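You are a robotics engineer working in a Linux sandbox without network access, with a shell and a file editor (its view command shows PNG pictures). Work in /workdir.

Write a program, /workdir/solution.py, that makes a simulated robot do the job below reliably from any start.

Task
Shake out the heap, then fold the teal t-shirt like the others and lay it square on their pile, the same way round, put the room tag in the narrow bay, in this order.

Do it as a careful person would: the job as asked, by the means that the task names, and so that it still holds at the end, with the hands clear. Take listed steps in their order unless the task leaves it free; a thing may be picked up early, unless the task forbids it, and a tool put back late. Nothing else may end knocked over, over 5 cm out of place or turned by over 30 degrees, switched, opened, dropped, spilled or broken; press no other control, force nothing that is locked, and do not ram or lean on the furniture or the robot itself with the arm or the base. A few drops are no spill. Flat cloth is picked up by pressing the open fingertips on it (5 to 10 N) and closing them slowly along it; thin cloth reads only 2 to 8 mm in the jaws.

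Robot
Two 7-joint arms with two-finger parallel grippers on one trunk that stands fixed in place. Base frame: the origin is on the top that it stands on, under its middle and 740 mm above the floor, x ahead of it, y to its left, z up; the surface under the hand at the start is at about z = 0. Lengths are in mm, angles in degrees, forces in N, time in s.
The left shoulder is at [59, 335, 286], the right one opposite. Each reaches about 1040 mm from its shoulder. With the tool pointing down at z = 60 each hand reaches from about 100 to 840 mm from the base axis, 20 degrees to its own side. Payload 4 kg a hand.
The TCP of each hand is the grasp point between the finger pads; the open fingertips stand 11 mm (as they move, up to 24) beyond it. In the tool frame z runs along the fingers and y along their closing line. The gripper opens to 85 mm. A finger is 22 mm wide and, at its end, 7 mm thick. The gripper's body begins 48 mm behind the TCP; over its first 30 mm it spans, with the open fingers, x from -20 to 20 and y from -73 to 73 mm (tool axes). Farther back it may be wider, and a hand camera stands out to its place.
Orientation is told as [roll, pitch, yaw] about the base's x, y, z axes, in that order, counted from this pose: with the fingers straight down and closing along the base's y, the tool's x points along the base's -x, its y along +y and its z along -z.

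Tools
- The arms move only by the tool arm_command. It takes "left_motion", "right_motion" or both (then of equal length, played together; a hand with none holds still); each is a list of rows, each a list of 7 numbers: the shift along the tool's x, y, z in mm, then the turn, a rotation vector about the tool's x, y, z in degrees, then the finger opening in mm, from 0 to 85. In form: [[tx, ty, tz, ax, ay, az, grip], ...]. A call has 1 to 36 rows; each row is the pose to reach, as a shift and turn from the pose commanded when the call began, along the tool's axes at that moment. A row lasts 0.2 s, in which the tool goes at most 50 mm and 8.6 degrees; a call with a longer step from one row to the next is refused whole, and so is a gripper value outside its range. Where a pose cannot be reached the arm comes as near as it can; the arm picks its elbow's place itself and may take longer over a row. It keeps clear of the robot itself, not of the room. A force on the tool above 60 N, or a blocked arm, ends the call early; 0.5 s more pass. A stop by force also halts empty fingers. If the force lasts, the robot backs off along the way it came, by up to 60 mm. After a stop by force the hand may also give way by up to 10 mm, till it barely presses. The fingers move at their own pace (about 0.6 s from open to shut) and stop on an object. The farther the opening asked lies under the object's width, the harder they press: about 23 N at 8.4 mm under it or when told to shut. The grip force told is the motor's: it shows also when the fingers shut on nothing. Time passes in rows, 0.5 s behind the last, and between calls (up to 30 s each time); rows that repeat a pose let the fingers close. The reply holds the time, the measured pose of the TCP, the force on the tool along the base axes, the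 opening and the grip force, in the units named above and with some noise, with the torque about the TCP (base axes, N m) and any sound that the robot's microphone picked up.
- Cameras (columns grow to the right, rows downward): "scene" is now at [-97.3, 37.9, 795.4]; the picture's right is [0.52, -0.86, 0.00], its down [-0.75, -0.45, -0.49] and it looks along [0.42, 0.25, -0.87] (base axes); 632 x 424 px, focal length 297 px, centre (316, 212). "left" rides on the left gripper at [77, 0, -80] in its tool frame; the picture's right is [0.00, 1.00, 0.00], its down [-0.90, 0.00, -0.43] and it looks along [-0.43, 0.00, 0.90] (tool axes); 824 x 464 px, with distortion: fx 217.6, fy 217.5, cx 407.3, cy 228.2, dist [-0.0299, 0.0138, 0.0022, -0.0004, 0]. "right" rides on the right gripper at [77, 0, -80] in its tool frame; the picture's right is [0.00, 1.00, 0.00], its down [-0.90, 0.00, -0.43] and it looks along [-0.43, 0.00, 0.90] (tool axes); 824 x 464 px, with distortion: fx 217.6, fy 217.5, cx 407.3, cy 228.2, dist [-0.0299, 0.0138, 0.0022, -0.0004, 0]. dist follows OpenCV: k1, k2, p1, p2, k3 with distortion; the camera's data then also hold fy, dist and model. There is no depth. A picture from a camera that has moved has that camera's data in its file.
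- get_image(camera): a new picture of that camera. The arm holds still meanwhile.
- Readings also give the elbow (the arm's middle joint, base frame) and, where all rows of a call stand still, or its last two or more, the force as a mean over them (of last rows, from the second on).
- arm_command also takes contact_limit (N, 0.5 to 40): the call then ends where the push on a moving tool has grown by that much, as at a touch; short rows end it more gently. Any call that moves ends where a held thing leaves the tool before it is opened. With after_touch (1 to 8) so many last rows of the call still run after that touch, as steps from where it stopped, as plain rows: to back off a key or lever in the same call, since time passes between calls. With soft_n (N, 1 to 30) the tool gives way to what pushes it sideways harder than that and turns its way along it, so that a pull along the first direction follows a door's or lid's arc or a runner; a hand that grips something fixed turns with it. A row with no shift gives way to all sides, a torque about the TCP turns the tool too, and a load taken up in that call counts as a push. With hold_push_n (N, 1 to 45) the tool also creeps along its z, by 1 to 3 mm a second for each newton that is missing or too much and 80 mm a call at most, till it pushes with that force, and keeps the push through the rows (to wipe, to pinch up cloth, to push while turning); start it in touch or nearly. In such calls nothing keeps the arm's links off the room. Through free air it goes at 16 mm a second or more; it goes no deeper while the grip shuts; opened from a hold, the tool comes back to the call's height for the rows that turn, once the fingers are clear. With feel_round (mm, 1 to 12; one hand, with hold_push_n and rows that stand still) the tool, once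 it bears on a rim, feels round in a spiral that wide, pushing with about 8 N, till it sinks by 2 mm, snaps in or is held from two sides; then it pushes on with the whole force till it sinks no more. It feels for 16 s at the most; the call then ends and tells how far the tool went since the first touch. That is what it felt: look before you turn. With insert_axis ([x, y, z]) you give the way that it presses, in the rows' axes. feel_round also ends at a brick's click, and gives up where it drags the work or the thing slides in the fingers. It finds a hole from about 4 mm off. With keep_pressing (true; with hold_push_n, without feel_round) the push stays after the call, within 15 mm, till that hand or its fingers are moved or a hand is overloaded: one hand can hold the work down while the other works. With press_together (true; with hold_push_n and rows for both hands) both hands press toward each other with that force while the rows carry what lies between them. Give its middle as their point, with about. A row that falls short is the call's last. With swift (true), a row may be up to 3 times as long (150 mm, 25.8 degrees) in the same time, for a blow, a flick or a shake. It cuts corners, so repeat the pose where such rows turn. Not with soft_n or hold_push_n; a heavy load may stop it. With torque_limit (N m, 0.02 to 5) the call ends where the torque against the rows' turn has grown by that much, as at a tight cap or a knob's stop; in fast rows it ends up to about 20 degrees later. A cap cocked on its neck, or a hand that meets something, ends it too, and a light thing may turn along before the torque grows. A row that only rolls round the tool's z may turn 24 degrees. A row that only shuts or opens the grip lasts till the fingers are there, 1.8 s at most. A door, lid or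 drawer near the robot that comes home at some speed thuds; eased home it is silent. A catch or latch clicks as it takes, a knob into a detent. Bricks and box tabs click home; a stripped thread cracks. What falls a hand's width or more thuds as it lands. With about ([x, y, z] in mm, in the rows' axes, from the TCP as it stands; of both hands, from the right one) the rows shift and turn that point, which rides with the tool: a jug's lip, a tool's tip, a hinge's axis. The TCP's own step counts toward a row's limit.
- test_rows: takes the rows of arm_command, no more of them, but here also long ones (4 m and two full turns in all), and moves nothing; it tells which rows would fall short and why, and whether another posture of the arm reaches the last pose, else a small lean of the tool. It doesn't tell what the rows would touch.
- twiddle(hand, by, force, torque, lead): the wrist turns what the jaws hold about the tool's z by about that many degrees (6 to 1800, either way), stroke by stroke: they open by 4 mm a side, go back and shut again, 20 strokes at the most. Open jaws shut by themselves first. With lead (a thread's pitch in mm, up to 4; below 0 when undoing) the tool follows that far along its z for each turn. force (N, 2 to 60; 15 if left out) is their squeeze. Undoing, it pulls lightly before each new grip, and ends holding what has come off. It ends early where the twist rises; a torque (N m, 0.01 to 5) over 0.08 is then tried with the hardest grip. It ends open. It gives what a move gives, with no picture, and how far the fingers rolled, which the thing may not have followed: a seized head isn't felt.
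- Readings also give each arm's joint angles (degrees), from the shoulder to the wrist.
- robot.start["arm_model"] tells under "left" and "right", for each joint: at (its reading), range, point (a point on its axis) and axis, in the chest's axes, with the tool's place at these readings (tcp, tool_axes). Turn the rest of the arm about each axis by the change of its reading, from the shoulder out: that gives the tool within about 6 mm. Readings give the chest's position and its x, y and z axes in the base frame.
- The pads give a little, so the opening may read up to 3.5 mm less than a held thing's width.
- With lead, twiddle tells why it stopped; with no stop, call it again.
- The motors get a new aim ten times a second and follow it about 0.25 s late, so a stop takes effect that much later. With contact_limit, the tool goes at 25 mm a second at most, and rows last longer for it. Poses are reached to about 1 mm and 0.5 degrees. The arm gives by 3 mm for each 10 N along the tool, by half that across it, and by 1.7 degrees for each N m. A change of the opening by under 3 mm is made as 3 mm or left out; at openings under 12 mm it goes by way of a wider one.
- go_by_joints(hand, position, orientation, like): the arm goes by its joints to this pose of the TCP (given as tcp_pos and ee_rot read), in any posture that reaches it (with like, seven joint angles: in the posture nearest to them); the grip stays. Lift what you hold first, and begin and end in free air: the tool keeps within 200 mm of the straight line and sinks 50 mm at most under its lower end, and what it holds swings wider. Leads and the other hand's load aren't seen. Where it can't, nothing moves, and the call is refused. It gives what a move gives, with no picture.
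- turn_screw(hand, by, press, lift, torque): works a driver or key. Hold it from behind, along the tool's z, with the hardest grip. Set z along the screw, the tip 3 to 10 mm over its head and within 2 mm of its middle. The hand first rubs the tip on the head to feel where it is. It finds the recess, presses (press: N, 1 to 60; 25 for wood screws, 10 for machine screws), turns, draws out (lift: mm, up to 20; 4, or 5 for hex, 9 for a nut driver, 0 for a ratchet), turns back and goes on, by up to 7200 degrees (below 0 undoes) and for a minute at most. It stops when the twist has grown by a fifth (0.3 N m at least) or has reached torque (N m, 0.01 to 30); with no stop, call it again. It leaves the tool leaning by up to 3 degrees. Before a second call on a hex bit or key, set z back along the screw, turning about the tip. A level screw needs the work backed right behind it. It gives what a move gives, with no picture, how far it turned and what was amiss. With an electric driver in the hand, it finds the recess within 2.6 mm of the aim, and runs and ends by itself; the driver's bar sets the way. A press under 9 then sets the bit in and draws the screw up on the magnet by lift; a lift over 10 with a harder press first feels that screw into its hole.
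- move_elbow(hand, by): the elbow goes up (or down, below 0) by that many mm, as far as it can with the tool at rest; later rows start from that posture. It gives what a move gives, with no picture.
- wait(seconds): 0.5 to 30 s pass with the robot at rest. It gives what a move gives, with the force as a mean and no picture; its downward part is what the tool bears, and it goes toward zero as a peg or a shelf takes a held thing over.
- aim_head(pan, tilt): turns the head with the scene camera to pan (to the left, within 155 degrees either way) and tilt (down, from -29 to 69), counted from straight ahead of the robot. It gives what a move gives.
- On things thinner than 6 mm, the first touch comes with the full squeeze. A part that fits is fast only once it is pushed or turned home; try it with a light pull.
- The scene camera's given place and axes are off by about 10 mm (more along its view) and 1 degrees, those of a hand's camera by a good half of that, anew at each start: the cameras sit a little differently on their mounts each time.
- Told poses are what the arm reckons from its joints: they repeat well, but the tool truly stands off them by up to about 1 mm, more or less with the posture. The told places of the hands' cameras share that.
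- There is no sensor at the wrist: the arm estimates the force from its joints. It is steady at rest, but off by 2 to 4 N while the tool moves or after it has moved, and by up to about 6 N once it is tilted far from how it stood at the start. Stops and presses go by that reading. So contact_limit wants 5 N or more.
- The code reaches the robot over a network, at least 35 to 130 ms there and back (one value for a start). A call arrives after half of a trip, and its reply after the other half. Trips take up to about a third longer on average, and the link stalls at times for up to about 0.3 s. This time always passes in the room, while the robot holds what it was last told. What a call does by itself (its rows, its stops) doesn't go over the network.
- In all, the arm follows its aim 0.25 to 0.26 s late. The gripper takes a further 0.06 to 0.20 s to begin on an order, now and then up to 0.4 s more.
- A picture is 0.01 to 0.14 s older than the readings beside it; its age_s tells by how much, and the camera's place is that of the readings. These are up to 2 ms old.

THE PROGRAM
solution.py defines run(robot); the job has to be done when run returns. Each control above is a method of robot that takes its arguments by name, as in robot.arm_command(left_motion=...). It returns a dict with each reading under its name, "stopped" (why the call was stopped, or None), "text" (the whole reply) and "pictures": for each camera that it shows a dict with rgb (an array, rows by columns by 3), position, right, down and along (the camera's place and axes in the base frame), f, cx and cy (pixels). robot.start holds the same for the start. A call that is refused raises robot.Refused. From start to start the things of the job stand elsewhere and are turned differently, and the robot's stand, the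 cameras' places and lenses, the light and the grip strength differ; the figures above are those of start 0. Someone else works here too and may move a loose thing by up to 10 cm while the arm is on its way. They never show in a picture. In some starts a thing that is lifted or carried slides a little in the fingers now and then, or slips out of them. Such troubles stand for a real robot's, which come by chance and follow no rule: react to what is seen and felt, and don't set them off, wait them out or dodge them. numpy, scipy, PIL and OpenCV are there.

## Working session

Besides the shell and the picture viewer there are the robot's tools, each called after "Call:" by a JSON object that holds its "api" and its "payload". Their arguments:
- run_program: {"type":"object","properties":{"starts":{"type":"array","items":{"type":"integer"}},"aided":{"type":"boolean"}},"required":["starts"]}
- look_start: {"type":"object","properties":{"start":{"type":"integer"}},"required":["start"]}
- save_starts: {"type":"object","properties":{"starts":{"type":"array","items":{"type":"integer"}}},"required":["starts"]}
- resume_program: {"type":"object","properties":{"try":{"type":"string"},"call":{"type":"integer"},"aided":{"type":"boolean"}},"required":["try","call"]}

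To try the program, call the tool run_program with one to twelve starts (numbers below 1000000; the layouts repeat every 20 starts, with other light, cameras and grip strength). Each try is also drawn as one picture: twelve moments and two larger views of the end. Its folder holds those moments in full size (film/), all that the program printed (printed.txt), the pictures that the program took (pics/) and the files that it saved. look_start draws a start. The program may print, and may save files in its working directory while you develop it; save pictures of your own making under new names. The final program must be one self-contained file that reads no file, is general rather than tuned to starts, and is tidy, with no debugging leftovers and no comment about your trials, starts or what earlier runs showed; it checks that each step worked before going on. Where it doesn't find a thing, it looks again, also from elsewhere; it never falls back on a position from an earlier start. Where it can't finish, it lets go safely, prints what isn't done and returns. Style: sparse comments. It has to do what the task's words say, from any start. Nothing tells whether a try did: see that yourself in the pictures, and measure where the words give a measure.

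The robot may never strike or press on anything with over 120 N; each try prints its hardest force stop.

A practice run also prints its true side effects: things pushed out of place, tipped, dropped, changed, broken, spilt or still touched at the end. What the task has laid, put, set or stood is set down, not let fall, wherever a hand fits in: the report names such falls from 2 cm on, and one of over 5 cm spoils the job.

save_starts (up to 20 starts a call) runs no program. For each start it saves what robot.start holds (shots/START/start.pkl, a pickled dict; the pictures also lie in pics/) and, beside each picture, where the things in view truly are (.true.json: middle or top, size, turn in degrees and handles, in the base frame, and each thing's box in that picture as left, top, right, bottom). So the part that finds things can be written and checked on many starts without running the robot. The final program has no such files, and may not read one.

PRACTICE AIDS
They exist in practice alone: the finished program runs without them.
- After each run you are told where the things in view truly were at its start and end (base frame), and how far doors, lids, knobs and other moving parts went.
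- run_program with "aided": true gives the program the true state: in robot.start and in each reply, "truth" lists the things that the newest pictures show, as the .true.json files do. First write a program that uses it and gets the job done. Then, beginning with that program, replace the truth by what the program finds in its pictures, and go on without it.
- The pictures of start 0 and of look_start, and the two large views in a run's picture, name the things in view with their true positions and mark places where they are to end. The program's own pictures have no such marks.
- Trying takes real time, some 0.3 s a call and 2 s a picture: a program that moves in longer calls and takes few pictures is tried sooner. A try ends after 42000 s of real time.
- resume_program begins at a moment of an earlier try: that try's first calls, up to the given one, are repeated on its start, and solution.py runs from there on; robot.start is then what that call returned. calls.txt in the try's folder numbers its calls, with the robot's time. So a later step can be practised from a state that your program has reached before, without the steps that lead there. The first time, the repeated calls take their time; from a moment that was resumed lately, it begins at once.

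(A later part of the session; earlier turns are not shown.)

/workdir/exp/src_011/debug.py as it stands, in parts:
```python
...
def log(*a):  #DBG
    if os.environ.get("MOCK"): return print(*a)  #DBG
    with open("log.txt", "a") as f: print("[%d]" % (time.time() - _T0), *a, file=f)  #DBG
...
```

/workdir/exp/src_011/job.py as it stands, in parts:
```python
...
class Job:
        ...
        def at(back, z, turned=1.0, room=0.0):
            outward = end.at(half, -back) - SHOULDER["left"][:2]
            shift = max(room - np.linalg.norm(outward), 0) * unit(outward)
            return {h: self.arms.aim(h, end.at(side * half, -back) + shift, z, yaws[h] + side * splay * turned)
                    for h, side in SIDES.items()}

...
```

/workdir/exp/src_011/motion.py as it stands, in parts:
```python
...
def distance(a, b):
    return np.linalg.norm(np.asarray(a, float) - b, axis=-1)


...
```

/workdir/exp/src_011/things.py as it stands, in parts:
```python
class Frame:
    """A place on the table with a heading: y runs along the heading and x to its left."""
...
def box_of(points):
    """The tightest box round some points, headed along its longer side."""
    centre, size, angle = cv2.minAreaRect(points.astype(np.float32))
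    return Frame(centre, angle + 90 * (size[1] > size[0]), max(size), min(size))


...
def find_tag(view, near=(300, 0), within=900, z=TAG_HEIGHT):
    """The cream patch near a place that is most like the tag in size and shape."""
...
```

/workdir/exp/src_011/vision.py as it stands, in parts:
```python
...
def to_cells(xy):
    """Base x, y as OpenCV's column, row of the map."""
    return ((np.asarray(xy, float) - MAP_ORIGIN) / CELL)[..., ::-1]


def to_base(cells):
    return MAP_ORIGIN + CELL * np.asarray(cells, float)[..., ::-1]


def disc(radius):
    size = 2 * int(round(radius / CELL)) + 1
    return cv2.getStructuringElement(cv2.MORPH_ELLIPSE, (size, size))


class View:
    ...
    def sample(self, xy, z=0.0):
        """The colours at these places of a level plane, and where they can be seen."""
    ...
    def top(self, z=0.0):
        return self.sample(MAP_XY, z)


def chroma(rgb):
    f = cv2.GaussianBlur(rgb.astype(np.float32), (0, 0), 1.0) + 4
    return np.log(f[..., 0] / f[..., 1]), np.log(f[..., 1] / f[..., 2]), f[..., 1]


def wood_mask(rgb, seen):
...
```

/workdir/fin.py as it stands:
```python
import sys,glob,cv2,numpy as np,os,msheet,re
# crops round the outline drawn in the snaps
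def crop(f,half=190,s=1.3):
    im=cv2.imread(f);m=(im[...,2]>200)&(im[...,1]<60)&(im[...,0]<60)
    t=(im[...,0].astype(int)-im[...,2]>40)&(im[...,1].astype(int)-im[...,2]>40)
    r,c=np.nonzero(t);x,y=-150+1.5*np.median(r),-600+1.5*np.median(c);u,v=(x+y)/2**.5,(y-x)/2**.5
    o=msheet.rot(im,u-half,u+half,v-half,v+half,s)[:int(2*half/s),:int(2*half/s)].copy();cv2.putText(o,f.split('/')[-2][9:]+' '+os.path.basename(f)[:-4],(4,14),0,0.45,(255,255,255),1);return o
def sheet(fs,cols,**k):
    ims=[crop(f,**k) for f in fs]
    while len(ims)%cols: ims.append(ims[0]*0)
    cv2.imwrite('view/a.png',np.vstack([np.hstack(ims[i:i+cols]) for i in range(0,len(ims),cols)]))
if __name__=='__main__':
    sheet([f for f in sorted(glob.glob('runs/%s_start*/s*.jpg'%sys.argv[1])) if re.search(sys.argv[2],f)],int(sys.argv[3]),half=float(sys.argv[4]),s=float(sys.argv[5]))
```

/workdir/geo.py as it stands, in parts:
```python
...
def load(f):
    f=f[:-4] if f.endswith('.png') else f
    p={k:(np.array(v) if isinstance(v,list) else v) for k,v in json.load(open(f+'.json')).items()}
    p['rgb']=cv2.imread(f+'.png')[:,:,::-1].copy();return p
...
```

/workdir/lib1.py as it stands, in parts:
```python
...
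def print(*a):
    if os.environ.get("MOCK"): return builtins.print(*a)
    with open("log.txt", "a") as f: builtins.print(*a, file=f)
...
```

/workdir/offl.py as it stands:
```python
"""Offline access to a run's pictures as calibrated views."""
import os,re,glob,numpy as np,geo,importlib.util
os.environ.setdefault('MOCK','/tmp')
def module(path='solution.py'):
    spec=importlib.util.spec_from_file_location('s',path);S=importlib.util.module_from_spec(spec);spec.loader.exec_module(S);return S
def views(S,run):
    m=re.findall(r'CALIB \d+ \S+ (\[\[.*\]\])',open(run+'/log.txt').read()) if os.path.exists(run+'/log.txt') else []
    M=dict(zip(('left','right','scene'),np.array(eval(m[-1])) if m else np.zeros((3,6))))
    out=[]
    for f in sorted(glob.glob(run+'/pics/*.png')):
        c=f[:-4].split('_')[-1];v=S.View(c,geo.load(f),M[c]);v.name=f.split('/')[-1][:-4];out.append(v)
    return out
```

View /workdir/runs/011_start3/film.png

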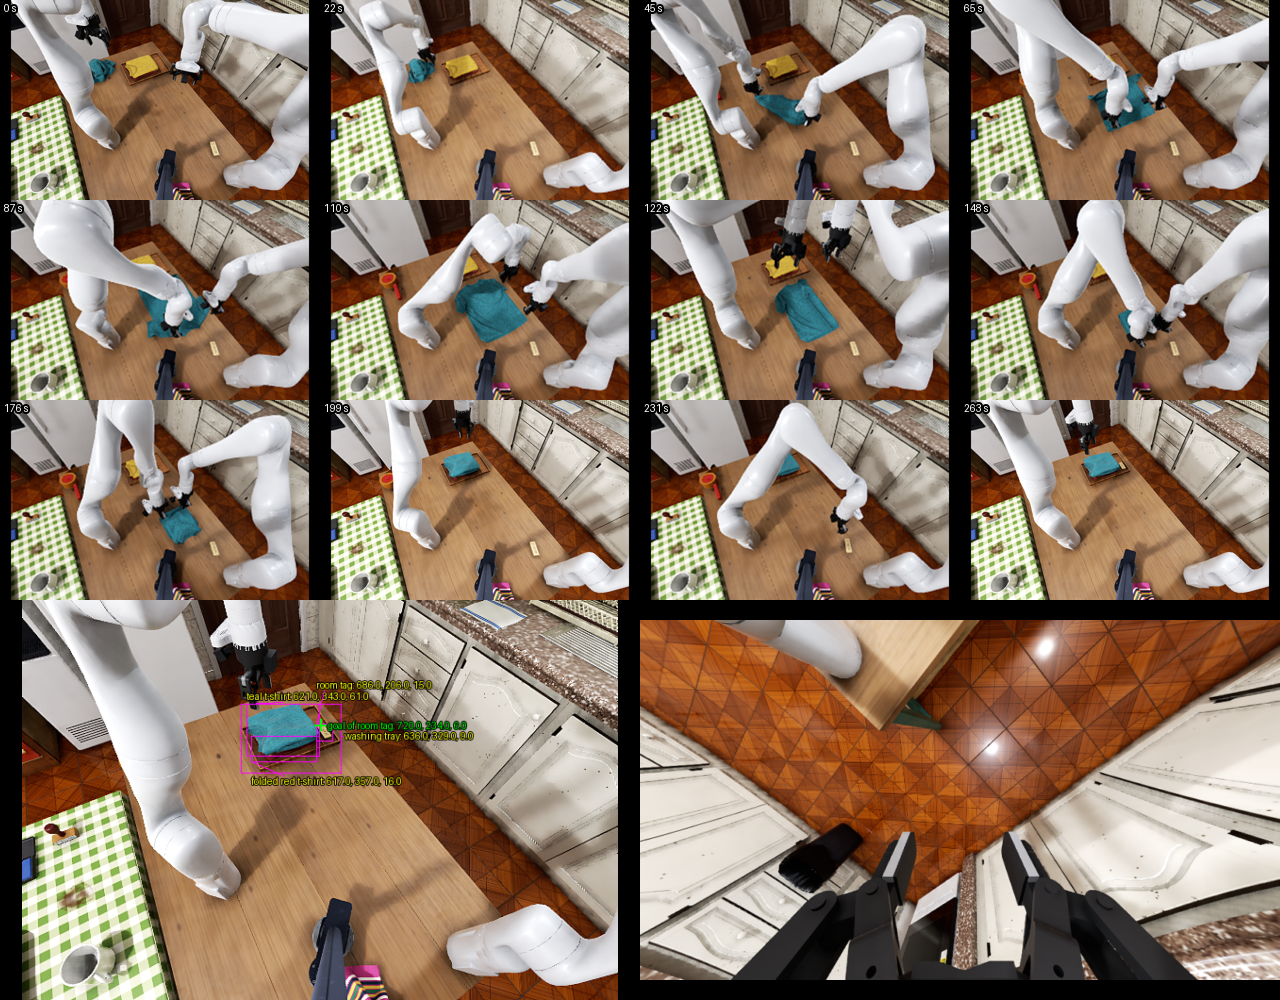

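```bash
cd /workdir && grep -E 'TAG|BAY|SETB' runs/011_start7/log.txt | cut -c1-100 | tail -n +22 | grep -vE 'BAY \[5' | head -30;  python - <<'E'
import t5,offl,cv2,numpy as np
S=t5.S
V={v.name:v for v in offl.views(S,'runs/011_start7')};print(list(V)[-45:])
F=S.Frame((749,190),127);ims=[]
for n in('124_left','151_left','187_left','228_left'):
    X,Y=np.meshgrid(np.arange(150,-150,-.7),np.arange(130,-80,-.7))
    rgb,seen=V[n].sample(F.at(X,Y),20);rgb=rgb.copy();rgb[~seen]//=2;ims.append(rgb[:,:,::-1])
cv2.imwrite('view/a.png',np.hstack(ims))
E
```

```text
[2503] BAY [747. 190.] 127.65310806103639 0.037
[2504] BAY [697.  87.] 134.6531080610364 0.047
[2513] BAY [751. 185.] 124.65310806103639 0.033
[2514] BAY [714. 236.] 124.65310806103639 0.036
[2522] BAY [748. 189.] 126.15310806103639 0.1
[2535] TAG (array([ 220.3, -273.5]), 39, 73, 31)
[2581] BAY [749. 190.] 126.65310806103639 0.094
[2628] TAG IN BAY None
[2628] SETBACK the tag does not lie in the narrow bay
[2650] BAY [750. 189.] 126.65310806103639 0.065
[2651] BAY [787. 141.] 127.65310806103639 0.065
[2656] BAY [749. 189.] 126.65310806103639 0.063
[2657] BAY [749. 190.] 126.90310806103639 0.064
[2685] BAY [747. 190.] 126.65310806103639 0.069
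[2686] BAY [748. 190.] 126.90310806103639 0.069
[2696] BAY [747. 189.] 127.15310806103639 0.071
[2698] BAY [748. 188.] 126.65310806103639 0.071
[2709] BAY [747. 192.] 126.65310806103639 0.07
[2710] BAY [748. 191.] 127.40310806103639 0.07
[2720] BAY [749. 190.] 127.15310806103639 0.068
[2722] BAY [749. 191.] 127.15310806103639 0.068
[2734] BAY [749. 191.] 125.90310806103639 0.043
[2736] BAY [787. 141.] 127.15310806103639 0.049
[2746] BAY [746. 190.] 127.15310806103639 0.037
[2747] BAY [697.  86.] 134.6531080610364 0.051
[2760] BAY [751. 184.] 124.40310806103639 0.033
[2761] BAY [713. 236.] 125.40310806103639 0.036
[2771] BAY [748. 188.] 126.40310806103639 0.104
[2788] TAG (array([709.4, 162.4]), 36, 73, 29)
[2893] BAY [749. 189.] 126.65310806103639 0.096
['098_right', '099_scene', '106_left', '109_left', '110_scene', '114_scene', '116_scene', '118_scene', '120_scene', '122_left', '124_left', '126_left', '129_left', '130_scene', '133_left', '139_left', '145_left', '151_left', '152_scene', '157_scene', '159_scene', '161_scene', '163_scene', '165_left', '167_left', '169_left', '171_left', '172_scene', '175_left', '180_left', '187_left', '192_left', '193_scene', '198_scene', '200_scene', '202_scene', '204_scene', '206_left', '208_left', '210_left', '212_left', '213_scene', '216_left', '221_left', '228_left']
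```

View /workdir/view/a.png

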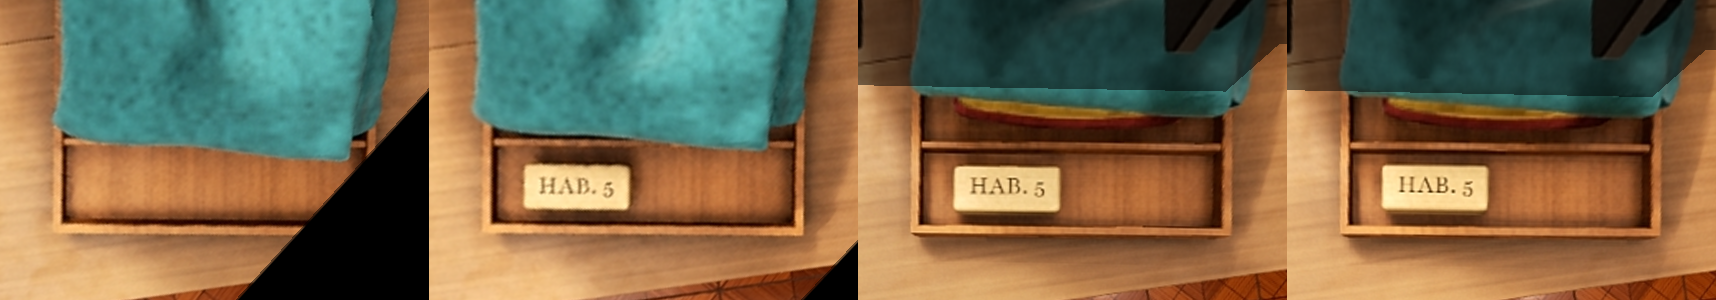

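```bash
cd /workdir && python - <<'E'
import t5,offl,cv2,numpy as np
S=t5.S
V={v.name:v for v in offl.views(S,'runs/011_start7')}
for n in('145_left','151_left','187_left','175_left'):
    v=V[n];rgb,seen=v.top(23);red,yellow,light=S.chroma(rgb);wood=S.wood_mask(rgb,seen)>0
    c=S.to_cells(np.array([713+8,162+12.])).astype(int)[::-1];d=S.to_cells(np.array([770,205.])).astype(int)[::-1];e=S.to_cells(np.array([760,100.])).astype(int)[::-1]
    print(n,v.position.round(),'wood red',np.median(red[wood]).round(2),wood.sum(),'tag',red[tuple(c)].round(2),'tray',red[tuple(d)].round(2),'table',red[tuple(e)].round(2),seen[tuple(c)],S.find_tag(v,(713,162),100,23) is not None)
E
```

```text
145_left [755.  99. 262.] wood red 0.26 46015 tag 0.15 tray 0.5 table 0.26 True False
151_left [747. 255. 379.] wood red 0.35 70181 tag 0.15 tray 0.48 table 0.29 True True
187_left [755. 100. 263.] wood red 0.26 47080 tag 0.16 tray 0.51 table 0.25 True False
175_left [758.  98. 227.] wood red 0.26 35249 tag 0.15 tray 0.53 table 0.26 True False
```

```bash
cd /workdir && python - <<'E'
import t5,offl,cv2,numpy as np
S=t5.S
V={v.name:v for v in offl.views(S,'runs/011_start7')}
v=V['187_left'];rgb,seen=v.top(23)
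red,yellow,light=S.chroma(rgb);wood=S.wood_mask(rgb,seen)>0
red,blue=red-np.median(red[wood]),np.log(light)-yellow
pale=(blue-np.median(blue[wood])-2*red)*(seen&(red>-0.4))
pale=cv2.morphologyEx(cv2.morphologyEx(pale,cv2.MORPH_CLOSE,S.disc(3)),cv2.MORPH_OPEN,S.disc(4.5))
for level in np.arange(-.35,1.0,.1):
    for c in cv2.findContours((pale>level).astype(np.uint8),cv2.RETR_LIST,cv2.CHAIN_APPROX_NONE)[0]:
        a=cv2.contourArea(c)*2.25
        if a>300:
            b=S.box_of(S.to_base(c[:,0]))
            if S.distance(b.origin,(713,162))<30: print(round(level,2),a,round(b.length),round(b.width))
E
cat t4.py | head -40
```

```text
-0.35 2134.125 74 31
-0.25 2104.875 74 31
-0.15 2056.5 73 30
-0.05 2016.0 73 30
0.05 1949.625 72 30
0.15 1900.125 72 29
0.25 1823.625 71 29
0.35 1479.375 70 28
0.45 456.75 36 27
import offl,cv2,numpy as np,glob,pickle,json,time,re
S=offl.module('solution.py');S.log=lambda *a:L.append(a);L=[]
def truth(n):
    T={}
    for f in glob.glob(f'shots/{n}/pics/*.true.json'):
        for t in json.load(open(f))['things']: T[t['name']]=t
    return T
def cmp(f,xy,yaw,per=180):
    if f is None: return None
    return np.round(f.local(xy)).astype(int).tolist(),round(S.wrap(f.angle-yaw,per),1),round(f.length),round(f.width)
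t0=time.time()
for n in range(20):
    st=pickle.load(open(f'shots/{n}/start.pkl','rb'));v=S.View('scene',st['pictures']['scene']);T=truth(n)
    print(n,cmp(S.find_tag(v,np.array([200,-200]),900),T['room tag']['centre'][:2],T['room tag']['yaw']),end=' | ')
print(time.time()-t0)
for r in sorted(glob.glob('runs/00[89]_start*')):
    n=int(r.split('start')[1]);T=truth(n);b=T['narrow bay'];print(r)
    y=T.get('folded yellow t-shirt',dict(centre=b['top'][:2]+153*S.direction(b['yaw']+90),yaw=b['yaw']))
    o=[];o2=[]
    for v in offl.views(S,r):
        p=S.find_pile(v)
        if p: o.append((v.name,*cmp(p,y['centre'][:2],y['yaw']+90,360)[:2],round(max(L[-1][1])/min(L[-1][1]),1)))
        t=S.find_tag(v,np.array([200,-200]),900)
        if t: o2.append((v.name,*cmp(t,T['room tag']['centre'][:2],T['room tag']['yaw'])))
    print('  PILE',str(o).replace("'","").replace('np.float32','').replace('np.float64','').replace(' ',''));print('  TAG',str(o2).replace("'","").replace('np.float64','').replace(' ',''))
```

```bash
cd /workdir && for n in 0 1 3 12 7 18 5; do echo == $n; grep -E 'SIDE' runs/011_start$n/log.txt | cut -d' ' -f2- ; grep TRUTH runs/011_start$n/log.txt | tail -1 | cut -d' ' -f4- ; done; ls runs/011_start3; ls runs/011_start3/pics | tail -5; python -c "
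import json
for t in json.load(open('shots/3/pics/000_scene.true.json'))['things']:
    if 'shirt' in t['name']: print(t)"
```

```text
== 0
SIDE -1 [137, 161, 174, 180, 152, 152, 153, 150, 158, 129]
SIDE -1 [87, 100, 102, 103, 103, 102, 101, 98, 96, 91]
SIDE 1 [143, 168, 182, 190, 148, 151, 155, 157, 158, 94]
SIDE 1 [88, 90, 90, 91, 93, 93, 95, 96, 95, 90]
[[460, 465, 55], [549, 541, 60], [604, 476, 57], [572, 371, 52], [520, 503, 54]] 0.3 89.0 [[711.0, 432.0, 64.0], [589.0, 573.0, 57.0], [433.0, 454.0, 53.0], [571.0, 295.0, 63.0]]
== 1
SIDE -1 [159, 190, 193, 193, 158, 158, 157, 156, 156, 160]
SIDE -1 [87, 89, 88, 89, 91, 90, 88, 87, 86, 84]
SIDE 1 [150, 195, 227, 201, 155, 155, 156, 156, 158, 64]
SIDE 1 [81, 85, 89, 92, 95, 97, 99, 99, 99, 89]
[[524, 409, 59], [574, 450, 55], [555, 421, 58], [559, 382, 56], [518, 444, 50]] 0.31 76.0 [[605.0, 230.0, 61.0], [736.0, 365.0, 57.0], [600.0, 514.0, 62.0], [454.0, 363.0, 60.0]]
== 3
SIDE -1 [145, 160, 168, 180, 157, 156, 156, 157, 158, 156]
SIDE -1 [92, 87, 86, 87, 89, 90, 90, 90, 91, 88]
SIDE 1 [142, 177, 189, 196, 154, 155, 155, 156, 157, 80]
SIDE 1 [88, 90, 93, 95, 97, 99, 102, 103, 105, 90]
[[550, 369, 61], [619, 431, 63], [624, 393, 58], [558, 328, 58], [548, 420, 49]] 0.3 83.0 [[755.0, 331.0, 55.0], [629.0, 491.0, 58.0], [478.0, 357.0, 68.0], [616.0, 208.0, 52.0]]
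== 12
SIDE -1 [143, 184, 203, 205, 156, 157, 157, 157, 156, 157]
SIDE -1 [89, 91, 91, 90, 92, 94, 96, 97, 96, 96]
SIDE 1 [143, 180, 189, 194, 156, 156, 154, 155, 151, 138]
SIDE 1 [90, 92, 90, 92, 93, 93, 95, 96, 100, 83]
[[585, 356, 57], [640, 426, 56], [666, 336, 53], [615, 283, 57], [623, 385, 54]] 0.3 81.0 [[800.0, 288.0, 64.0], [681.0, 443.0, 52.0], [531.0, 319.0, 45.0], [656.0, 171.0, 57.0]]
== 7
SIDE -1 [129, 196, 209, 206, 155, 158, 159, 160, 160, 158]
SIDE -1 [82, 87, 88, 88, 90, 92, 95, 98, 100, 99]
SIDE 1 [109, 140, 158, 168, 157, 158, 158, 158, 156, 148]
SIDE 1 [94, 95, 101, 97, 92, 92, 92, 92, 91, 88]
[[575, 388, 60], [663, 440, 63], [802, 302, 41], [658, 214, 60], [611, 357, 57]] 0.31 86.0 [[805.0, 290.0, 39.0], [690.0, 449.0, 52.0], [526.0, 360.0, 43.0], [635.0, 168.0, 48.0]]
== 18
SIDE -1 [124, 194, 205, 204, 155, 156, 158, 160, 161, 159]
SIDE -1 [81, 82, 82, 82, 85, 87, 91, 93, 93, 91]
SIDE 1 [106, 144, 172, 186, 157, 157, 157, 157, 156, 151]
SIDE 1 [88, 90, 89, 90, 91, 90, 88, 88, 88, 88]
[[539, 402, 59], [562, 475, 56], [735, 386, 52], [623, 297, 57], [573, 400, 54]] 0.32 81.0 [[670.0, 216.0, 61.0], [763.0, 373.0, 60.0], [584.0, 496.0, 49.0], [492.0, 336.0, 49.0]]
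== 5
SIDE -1 [89, 191, 202, 206, 158, 157, 157, 156, 155, 152]
SIDE -1 [74, 80, 82, 82, 84, 86, 86, 87, 89, 90]
SIDE 1 [106, 144, 163, 182, 153, 155, 154, 151, 147, 137]
SIDE 1 [92, 93, 90, 88, 86, 90, 97, 98, 99, 96]
[[223, -33, 12], [162, 72, 8], [313, 191, 21], [336, 85, 75], [378, 165, 1]] 0.31 76.0 [[264.0, -67.0, 9.0], [428.0, 173.0, 8.0], [262.0, 201.0, 10.0], [133.0, 77.0, 9.0]]
calls.txt
film
film.png
log.txt
pics
printed.txt
s01_heap.jpg
s02_strip.jpg
s03_open.jpg
s04_open.jpg
s05_open.jpg
s06_side.jpg
s07_side.jpg
s08_half.jpg
s09_final.jpg
solution.py
151_left.png
157_left.json
157_left.png
163_left.json
163_left.png
{'name': 'teal t-shirt', 'centre': [510.0, 636.0, 32.0], 'corners': [[617.0, 566.0, 9.0], [617.0, 656.0, 2.0], [396.0, 678.0, 3.0], [398.0, 621.0, 4.0]], 'top_z': 111.0, 'own_corners': [[448.0, 587.0, 1.0], [503.0, 635.0, 1.0], [607.0, 582.0, 1.0], [422.0, 668.0, 1.0]], 'lies_open': 0.21, 'neck': [592.0, 665.0, 5.0], 'box': [164, 124, 222, 177]}
{'name': 'folded yellow t-shirt', 'centre': [621.0, 351.0, 37.0], 'size': [189.0, 229.0, 21.0], 'yaw': 42.0, 'tilt': 0, 'foot_top_z': [27.0, 48.0], 'box': [242, 117, 312, 166]}
{'name': 'folded red t-shirt', 'centre': [617.0, 357.0, 16.0], 'size': [189.0, 229.0, 21.0], 'yaw': 41.0, 'tilt': 0, 'foot_top_z': [4.0, 28.0], 'box': [243, 144, 312, 171]}
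```

```bash
cd /workdir && python - <<'E'
import fin,glob,re
fs=[]
for n in (1,3,12,7,18):
    f=[f for f in sorted(glob.glob(f'runs/011_start{n}/s*.jpg')) if re.search('open|side',f[-12:])];fs+=f[-3:]
fin.sheet(fs,6,half=250,s=1.55)
E
```

```text
(no output)
```

View /workdir/view/a.png

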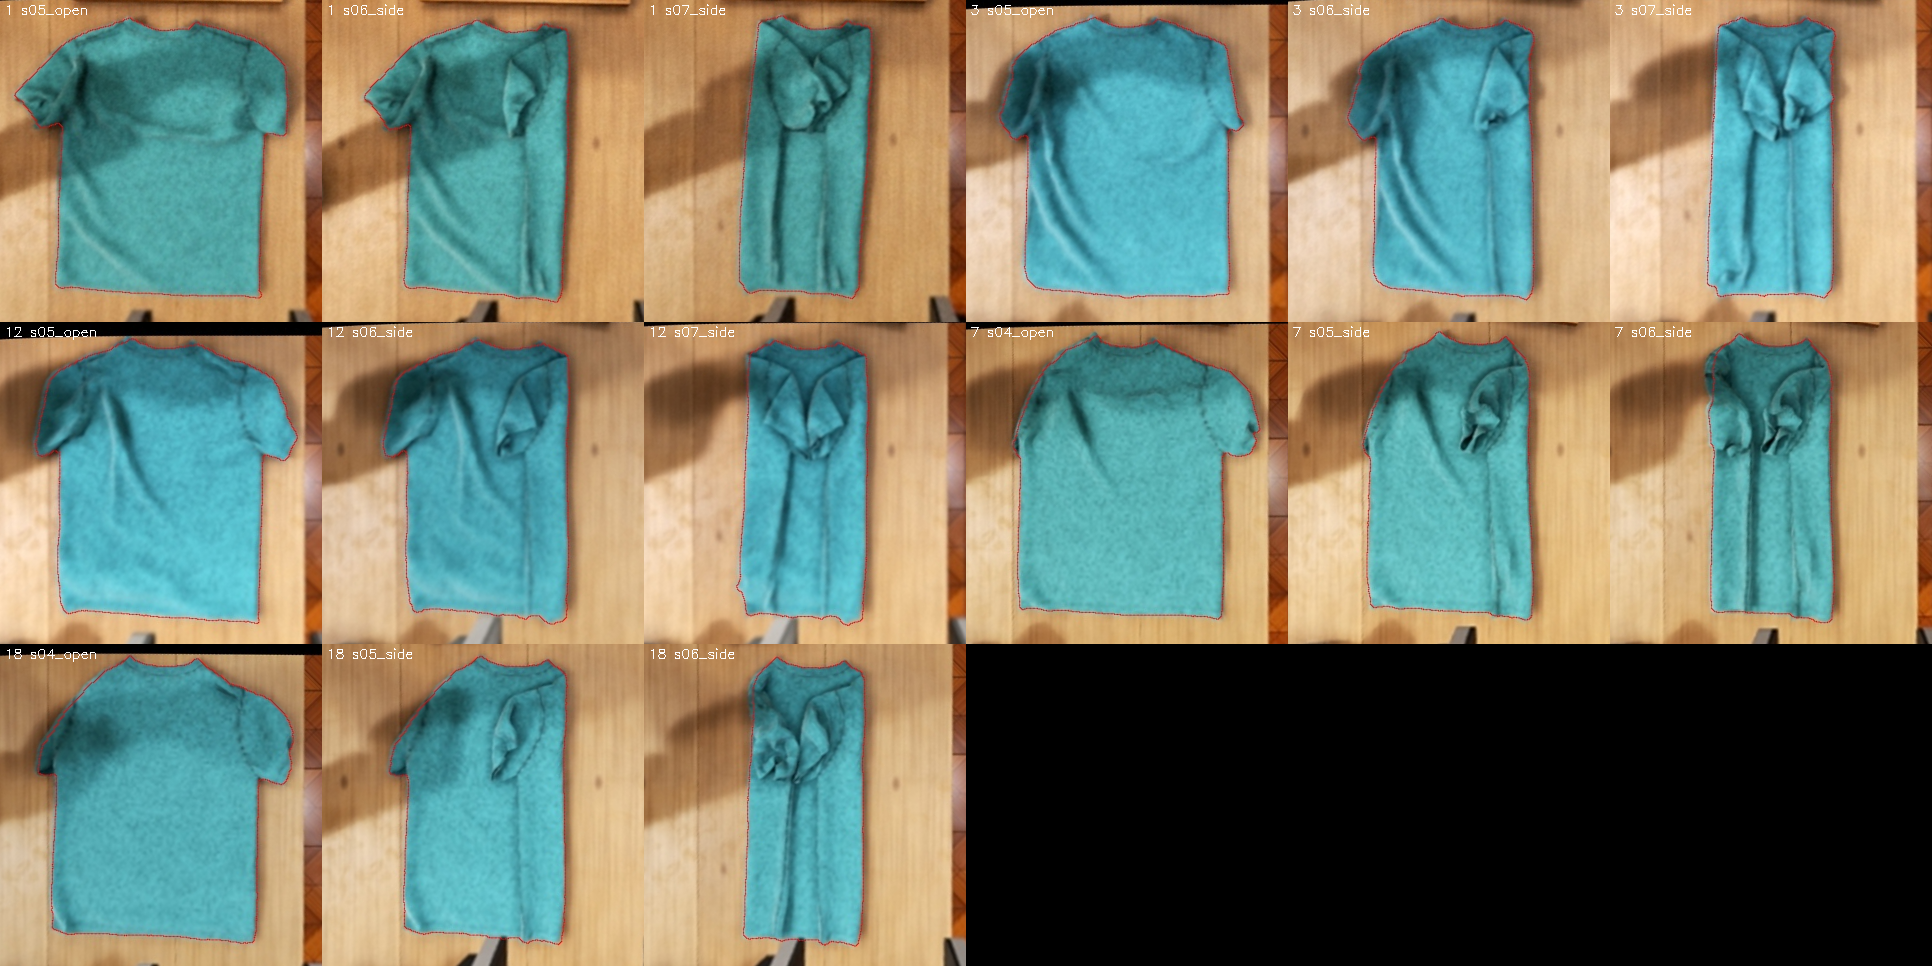

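```bash
cd /workdir && wc -l src/*.py && cat src/motion.py && cat src/debug.py && cat build.py
```

```text
   12 src/debug.py
  556 src/job.py
  260 src/motion.py
  218 src/things.py
  194 src/vision.py
 1240 total
"""Shake out the teal t-shirt, fold it, lay it on the pile and put the room tag in the narrow bay."""
import contextlib
import itertools
from collections import namedtuple

import cv2
import numpy as np
from scipy.optimize import least_squares
from scipy.spatial.transform import Rotation

HANDS = ("left", "right")
SHOULDER = {"left": np.array([60.0, 330.0, 286.0]), "right": np.array([60.0, -330.0, 286.0])}
UPPER_ARM, FOREARM, WRIST_TO_TCP, TCP_TO_TIP = 421.0, 314.0, 310.0, 24.0
STEEPEST = 78.0  # an upright upper arm lets the shoulder flip
TOOL_DOWN = np.diag([-1.0, 1.0, -1.0])
YAW, GRIP, LEAN = 3, 4, slice(5, 7)  # a pose: x, y, z of the shut fingertips, yaw, opening, lean (2)
UP = np.array([0.0, 0, 1, 0, 0, 0, 0])

# Balls (x, y, z, radius) that stand for a hand, from its fingertips, and for the mast and the arms' feet.
HAND_BALLS = np.array([[0, 0, -24, 15], [0, 42, -84, 28], [0, -42, -84, 28], [75, 0, -114, 32],
                       [0, 0, -154, 48], [0, 0, -244, 48], [0, 0, -334, 50]], float)
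TRUNK_BALLS = np.array([[0, 0, z, 20] for z in range(40, 800, 40)] + [[0, 0, 0, 55], [48, 0, 100, 36]]
                       + [[60, y, z, 50] for y in (330, -330) for z in range(0, 290, 40)], float)

PILE_TOP, RIM_TOP, BAY_FLOOR, TAG_HEIGHT = 48.0, 18.0, 6.0, 17.0
PILE_TO_BAY = 153.0
NECKLINE = np.array([[0, 18, 27, 36, 45, 54, 63, 72],  # along the outline, sideways, up
                     [0, 18, 27, 35, 43, 51, 59, 65],
                     [0, 1, 3, 5, 9, 13, 9, 3]], float)
HALF_SHIRT = np.array([(0, 0), (27, 2), (52, 13), (66, 2), (160, -42), (248, -95), (197, -182), (163, -171),
                       (160, -420), (0, -421)], float)


class Setback(Exception):
    """A step that did not work."""


class Miss(Setback):
    """A grip that caught nothing, and left things as they were."""


def heading(v):
    return float(np.degrees(np.arctan2(v[1], v[0])))


def direction(angle):
    return np.array([np.cos(np.radians(angle)), np.sin(np.radians(angle))])


def wrap(angle, period=360.0):
    return (angle + period / 2) % period - period / 2


def unit(v):
    return np.asarray(v, float) / max(np.linalg.norm(v), 1e-9)


def left_of(v):
    return np.array([-v[1], v[0]])


def distance(a, b):
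    return np.linalg.norm(np.asarray(a, float) - b, axis=-1)


def fingers_of(lean):
    tilt = np.radians(np.hypot(*lean))
    return np.r_[np.sin(tilt) * unit(lean), -np.cos(tilt)]


def tool_axes(yaw, lean):
    tilt = Rotation.from_rotvec([lean[1], -lean[0], 0.0], degrees=True)
    return (tilt * Rotation.from_euler("z", yaw, degrees=True)).as_matrix() @ TOOL_DOWN


def touch_height(pose):
    """The height of a pose over a surface that its lowest finger touches."""
    across, closing, along = tool_axes(pose[YAW], pose[LEAN])[2]
    half = max(pose[GRIP], 0) / 2
    drawn_back = 56.9 - np.sqrt(57.15 ** 2 - (half - 5.2) ** 2)
    return 11 * abs(across) + (half + 4) * abs(closing) + drawn_back * along


def posture(hand, xyz, lean):
    """Shoulder to wrist, the upper arm's slope and the wrist's bend, with the elbow up."""
    fingers = fingers_of(lean)
    wrist = np.asarray(xyz, float) - (WRIST_TO_TCP + TCP_TO_TIP) * fingers - SHOULDER[hand]
    span = np.linalg.norm(wrist)
    inner = np.arccos(np.clip((FOREARM ** 2 + span ** 2 - UPPER_ARM ** 2) / (2 * FOREARM * span), -1, 1))
    slope = np.arcsin(wrist[2] / span) - inner
    forearm = np.r_[np.cos(slope) * unit(wrist[:2]), np.sin(slope)]
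    bend = np.degrees(np.arccos(np.clip(forearm @ fingers, -1, 1)))
    upper = np.degrees(np.arcsin(wrist[2] / span) + np.arcsin(np.sin(inner) * FOREARM / UPPER_ARM))
    return span, upper, bend


def strain(hand, xyz, lean):
    """By how much a pose lies outside the arm's easy range; 0 inside it."""
    span, upper, bend = posture(hand, xyz, lean)
    return max(span - 718, 275 - span, 4 * (bend - 106), 4 * (upper - STEEPEST), 0.0)


def easy_lean(hand, xyz, along=None):
    """The least lean, in or out along one line, that brings a place within reach."""
    line = unit(np.asarray(xyz[:2]) - SHOULDER[hand][:2]) if along is None else along
    tilts = sorted(range(-40, 71, 2) if along is None else range(-30, 31, 2), key=abs)
    return line * min(tilts, key=lambda t: strain(hand, xyz, line * t))


def wrist_twist(hand, xy, yaw):
    return yaw + 180 - heading(np.asarray(xy[:2]) - SHOULDER[hand][:2])


def gap_between(a, b):
    return (distance(a[:, None, :3], b[:, :3]) - a[:, 3:] - b[:, 3]).min()


def crowding(poses):
    """By how much each hand comes too near the trunk, and the two hands each other."""
    balls = [np.c_[p[:3] + HAND_BALLS[:, :3] @ tool_axes(p[YAW], p[LEAN]).T, HAND_BALLS[:, 3]] for p in poses.values()]
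    gaps = [gap_between(b, TRUNK_BALLS) - 16 for b in balls]
    gaps += [gap_between(a, b) - 20 for a, b in itertools.combinations(balls, 2)]
    return np.maximum(-np.array(gaps), 0)


def eased(poses, give=None, last=None):
    """The poses, leaning so that they are in reach and clear; give holds the cheap way to lean for each hand."""
    def leaning(x):
        return {h: np.r_[p[:LEAN.start], p[LEAN] + d] for (h, p), d in zip(poses.items(), x.reshape(-1, 2))}

    def trouble(x):
        trial = leaning(x)
        return np.r_[2.5 * crowding(trial), [strain(h, p[:3], p[LEAN]) for h, p in trial.items()]]

    def cost(x):
        stiff = [0.6 * d @ left_of(give[h]) for h, d in zip(poses, x.reshape(-1, 2))] if give else []
        return np.r_[trouble(x), 0.12 * x, stiff]

    still = np.zeros(2 * len(poses))
    if trouble(still).max() < 4:
        return poses
    middle = np.mean([p[:2] for p in poses.values()], 0)
    apart = np.ravel([unit(middle - p[:2]) for p in poses.values()]) * (3 + 0.3 * crowding(poses)[-1])
    if last is not None:
        apart = 0.2 * apart + np.ravel([last[h][LEAN] - p[LEAN] for h, p in poses.items()])
    return leaning(least_squares(cost, apart + 0.1, x_scale=10.0, ftol=1e-3).x)


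def eased_in_turn(stops):
    return list(itertools.accumulate(stops, lambda last, poses: eased(poses, last=last)))


def rows_through(stops, pace, turn):
    """The stops (hand -> pose), with as many between them as keep each step within the pace and the turn."""
    rows = stops[:1]
    for a, b in zip(stops, stops[1:]):
        parts = 1
        for step in (b[h] - a[h] for h in a):
            tilt = np.hypot(*step[LEAN])
            parts = max(parts, (np.linalg.norm(step[:3]) + 0.45 * tilt) / pace,
                        np.hypot(abs(step[YAW]) + 0.35 * tilt, tilt) / turn)
        parts = int(np.ceil(parts - 1e-6))
        rows += [{h: a[h] + (b[h] - a[h]) * k / parts for h in a} for k in range(1, parts + 1)]
    return rows


class Arms:
    def __init__(self, robot):
        self.robot = robot
        self.reading = robot.start
        self.pose = {h: np.r_[0, 0, 0, self.reading[h + "_ee_rot"][2], self.width(h), 0, 0] for h in HANDS}
        self.take(robot.start)

    def take(self, reply):
        self.reading = reply
        for h in HANDS:
            axes = self.axes(h)
            lean = unit(axes[:2, 2]) * np.degrees(np.arccos(np.clip(-axes[2, 2], -1, 1)))
            roll = tool_axes(0, lean).T @ axes
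            self.pose[h][:3] = reply[h + "_tcp_pos"] + TCP_TO_TIP * axes[:, 2]
            self.pose[h][YAW] += wrap(-heading(roll[:2, 0]) - self.pose[h][YAW])
            self.pose[h][LEAN] = lean

    def axes(self, hand):
        return Rotation.from_euler("xyz", self.reading[hand + "_ee_rot"], degrees=True).as_matrix() @ TOOL_DOWN

    def width(self, hand):
        return float(self.reading[hand + "_width"])

    def holds(self, hand):
        return self.pose[hand][GRIP] < self.width(hand) - 1.2 and self.width(hand) > 1.2

    def xy(self, hand):
        return self.pose[hand][:2].copy()

    def aim(self, hand, xy=None, z=None, yaw=None, grip=None, lean=None):
        """A pose; what is left out stays as it is, but the lean is chosen for reach."""
        now = self.pose[hand]
        xyz = np.r_[now[:2] if xy is None else xy, now[2] if z is None else z]
        return np.r_[xyz, now[YAW] if yaw is None else yaw, now[GRIP] if grip is None else grip,
                     easy_lean(hand, xyz) if lean is None else lean]

    def easy_yaws(self, yaws, stops, period=180):
        """Of the yaws that close along the same lines, those that suit all stops (places, turn since the first)."""
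        def cost(choice):
            total = 0.1 * sum(abs(y - self.pose[h][YAW]) for h, y in choice.items())
            for places, turn in stops:
                total += sum(5 * max(abs(wrist_twist(h, places[h], y + turn)) - 135, 0) for h, y in choice.items())
                total += 2 * crowding({h: np.r_[places[h], 5, y + turn, 0, 0, 0] for h, y in choice.items()}).sum()
            return total

        options = [[wrap(y, period) + period * k for k in range(-3, 2)] for y in yaws.values()]
        return min((dict(zip(yaws, choice)) for choice in itertools.product(*options)), key=cost)

    def raise_elbows(self, hands=HANDS):
        for h in hands:
            upper = posture(h, self.pose[h][:3], self.pose[h][LEAN])[1]
            sag = SHOULDER[h][2] + UPPER_ARM * np.sin(np.radians(upper)) - self.reading[h + "_elbow"][2]
            if sag > 22:
                self.take(self.robot.move_elbow(hand=h, by=float(sag)))
                log("ELBOW", h, round(sag), self.reading["t"], self.reading[h + "_joint angles"])  #DBG

    def go(self, paths, pace=48.0, ease=True, **options):
        """Lead the hands together through their poses, at most pace mm a row; tells whether they arrived."""
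        count = max(map(len, paths.values()))
        stops = [{h: p[min(i, len(p) - 1)] for h, p in paths.items()} for i in range(count)]
        now, turn = [{h: self.pose[h] for h in paths}], 8.0
        if pace > 49:
            turn, options["swift"] = 20.0, True
        if ease:
            stops = eased_in_turn(rows_through(eased_in_turn(now + stops), 0.95 * pace, 0.95 * turn))[1:]
        rows = rows_through(now + stops, pace, turn)[1:]
        return all(self.play(rows[first:first + 36], **options) for first in range(0, len(rows), 36))

    def play(self, rows, **options):
        call = {}
        for h in rows[0]:
            axes, tcp = self.axes(h), np.array(self.reading[h + "_tcp_pos"], float)
            call[h + "_motion"] = [
                np.r_[axes.T @ (p[:3] - TCP_TO_TIP * fingers_of(p[LEAN]) - tcp),
                      Rotation.from_matrix(axes.T @ tool_axes(p[YAW], p[LEAN])).as_rotvec(degrees=True),
                      np.clip(p[GRIP], 0, 85)].tolist() for p in (row[h] for row in rows)]
        reply = self.robot.arm_command(**call, **options)
        reached = min(rows[::-1], key=lambda row: sum(distance(p[:3], reply[h + "_tcp_pos"]) for h, p in row.items()))
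        for h in rows[0]:
            self.pose[h][YAW], self.pose[h][GRIP] = reached[h][YAW], rows[-1][h][GRIP]
        self.take(reply)
        miss = max(distance(self.pose[h][:3], p[:3]) for h, p in rows[-1].items())
        log("MOVE", len(rows), options or "", "t=%.1f" % reply["t"], "miss %.0f" % miss, *["%s %s w %.1f F %s" % (h[0], np.round(self.pose[h][[0, 1, 2, 3, 5, 6]]).astype(int).tolist(), self.width(h), str(reply[h + "_contact_force"]) + " q" + str(np.round(reply[h + "_joint angles"]).astype(int).tolist()).replace(" ", "")) for h in rows[0]], ("\nTEXT " + str(reply["stopped"]) + " | " + " | ".join(l for l in reply["text"].split("\n") if not l.startswith(("left_", "right_", "chest", "head")))) if reply["stopped"] or miss > 15 else "")  #DBG
        return not reply["stopped"] and miss < 20

    def reach(self, paths, pace=100.0):
        """Go through free air, with a second try from raised elbows."""
        for _ in range(2):
            arrived = self.go(paths, pace)
            self.raise_elbows(paths)
            if arrived:
                return
            paths = {h: p[-1:] for h, p in paths.items()}
        raise Setback("an arm does not get to its place")
import os, time, pickle  #DBG
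_T0 = time.time()  #DBG
def log(*a):  #DBG
    if os.environ.get("MOCK"): return print(*a)  #DBG
    with open("log.txt", "a") as f: print("[%d]" % (time.time() - _T0), *a, file=f)  #DBG
_N = [0]  #DBG
def snap(name, im, marks=(), lines=()):  #DBG
    im = np.ascontiguousarray(im[:, :, ::-1])  #DBG
    for l in lines: cv2.polylines(im, [np.round(to_cells(l)).astype(np.int32)], True, (0, 0, 255), 1)  #DBG
    for m in marks: cv2.circle(im, tuple(np.round(to_cells(m)).astype(int).tolist()), 2, (0, 255, 255), -1)  #DBG
    _N[0] += 1  #DBG
    cv2.imwrite(os.environ.get("MOCK", ".") + "/s%02d_%s.jpg" % (_N[0], name), im)  #DBG
"""build.py [--final] 'start:{...}' ... -> solution.py"""
import sys,pickle,re
VAR=dict(splay=0,half=128,rounds=6,crease=-3,depth=30,bite=16,scoop=10,drag=0.0,slack=1.2,over=18,drawn=1,tol=19,tries=1)
V={}
for a in sys.argv[1:]:
    if a.startswith('--'): continue
    n,d=a.split(':',1);k=tuple(int(round(x)) for x in pickle.load(open(f'shots/{n}/start.pkl','rb'))['left_tcp_pos'][:2]);V[k]=eval('dict('+d+')')
s=''.join(open(f'src/{p}.py').read()+(f'VAR, VARIANTS = {VAR}, {V}  #DBG\n' if p=='debug' else '') for p in('motion','debug','vision','things','job'))
if '--final' in sys.argv: s=''.join(l for l in s.splitlines(True) if '#DBG' not in l)
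open('solution.py','w').write(s)
```

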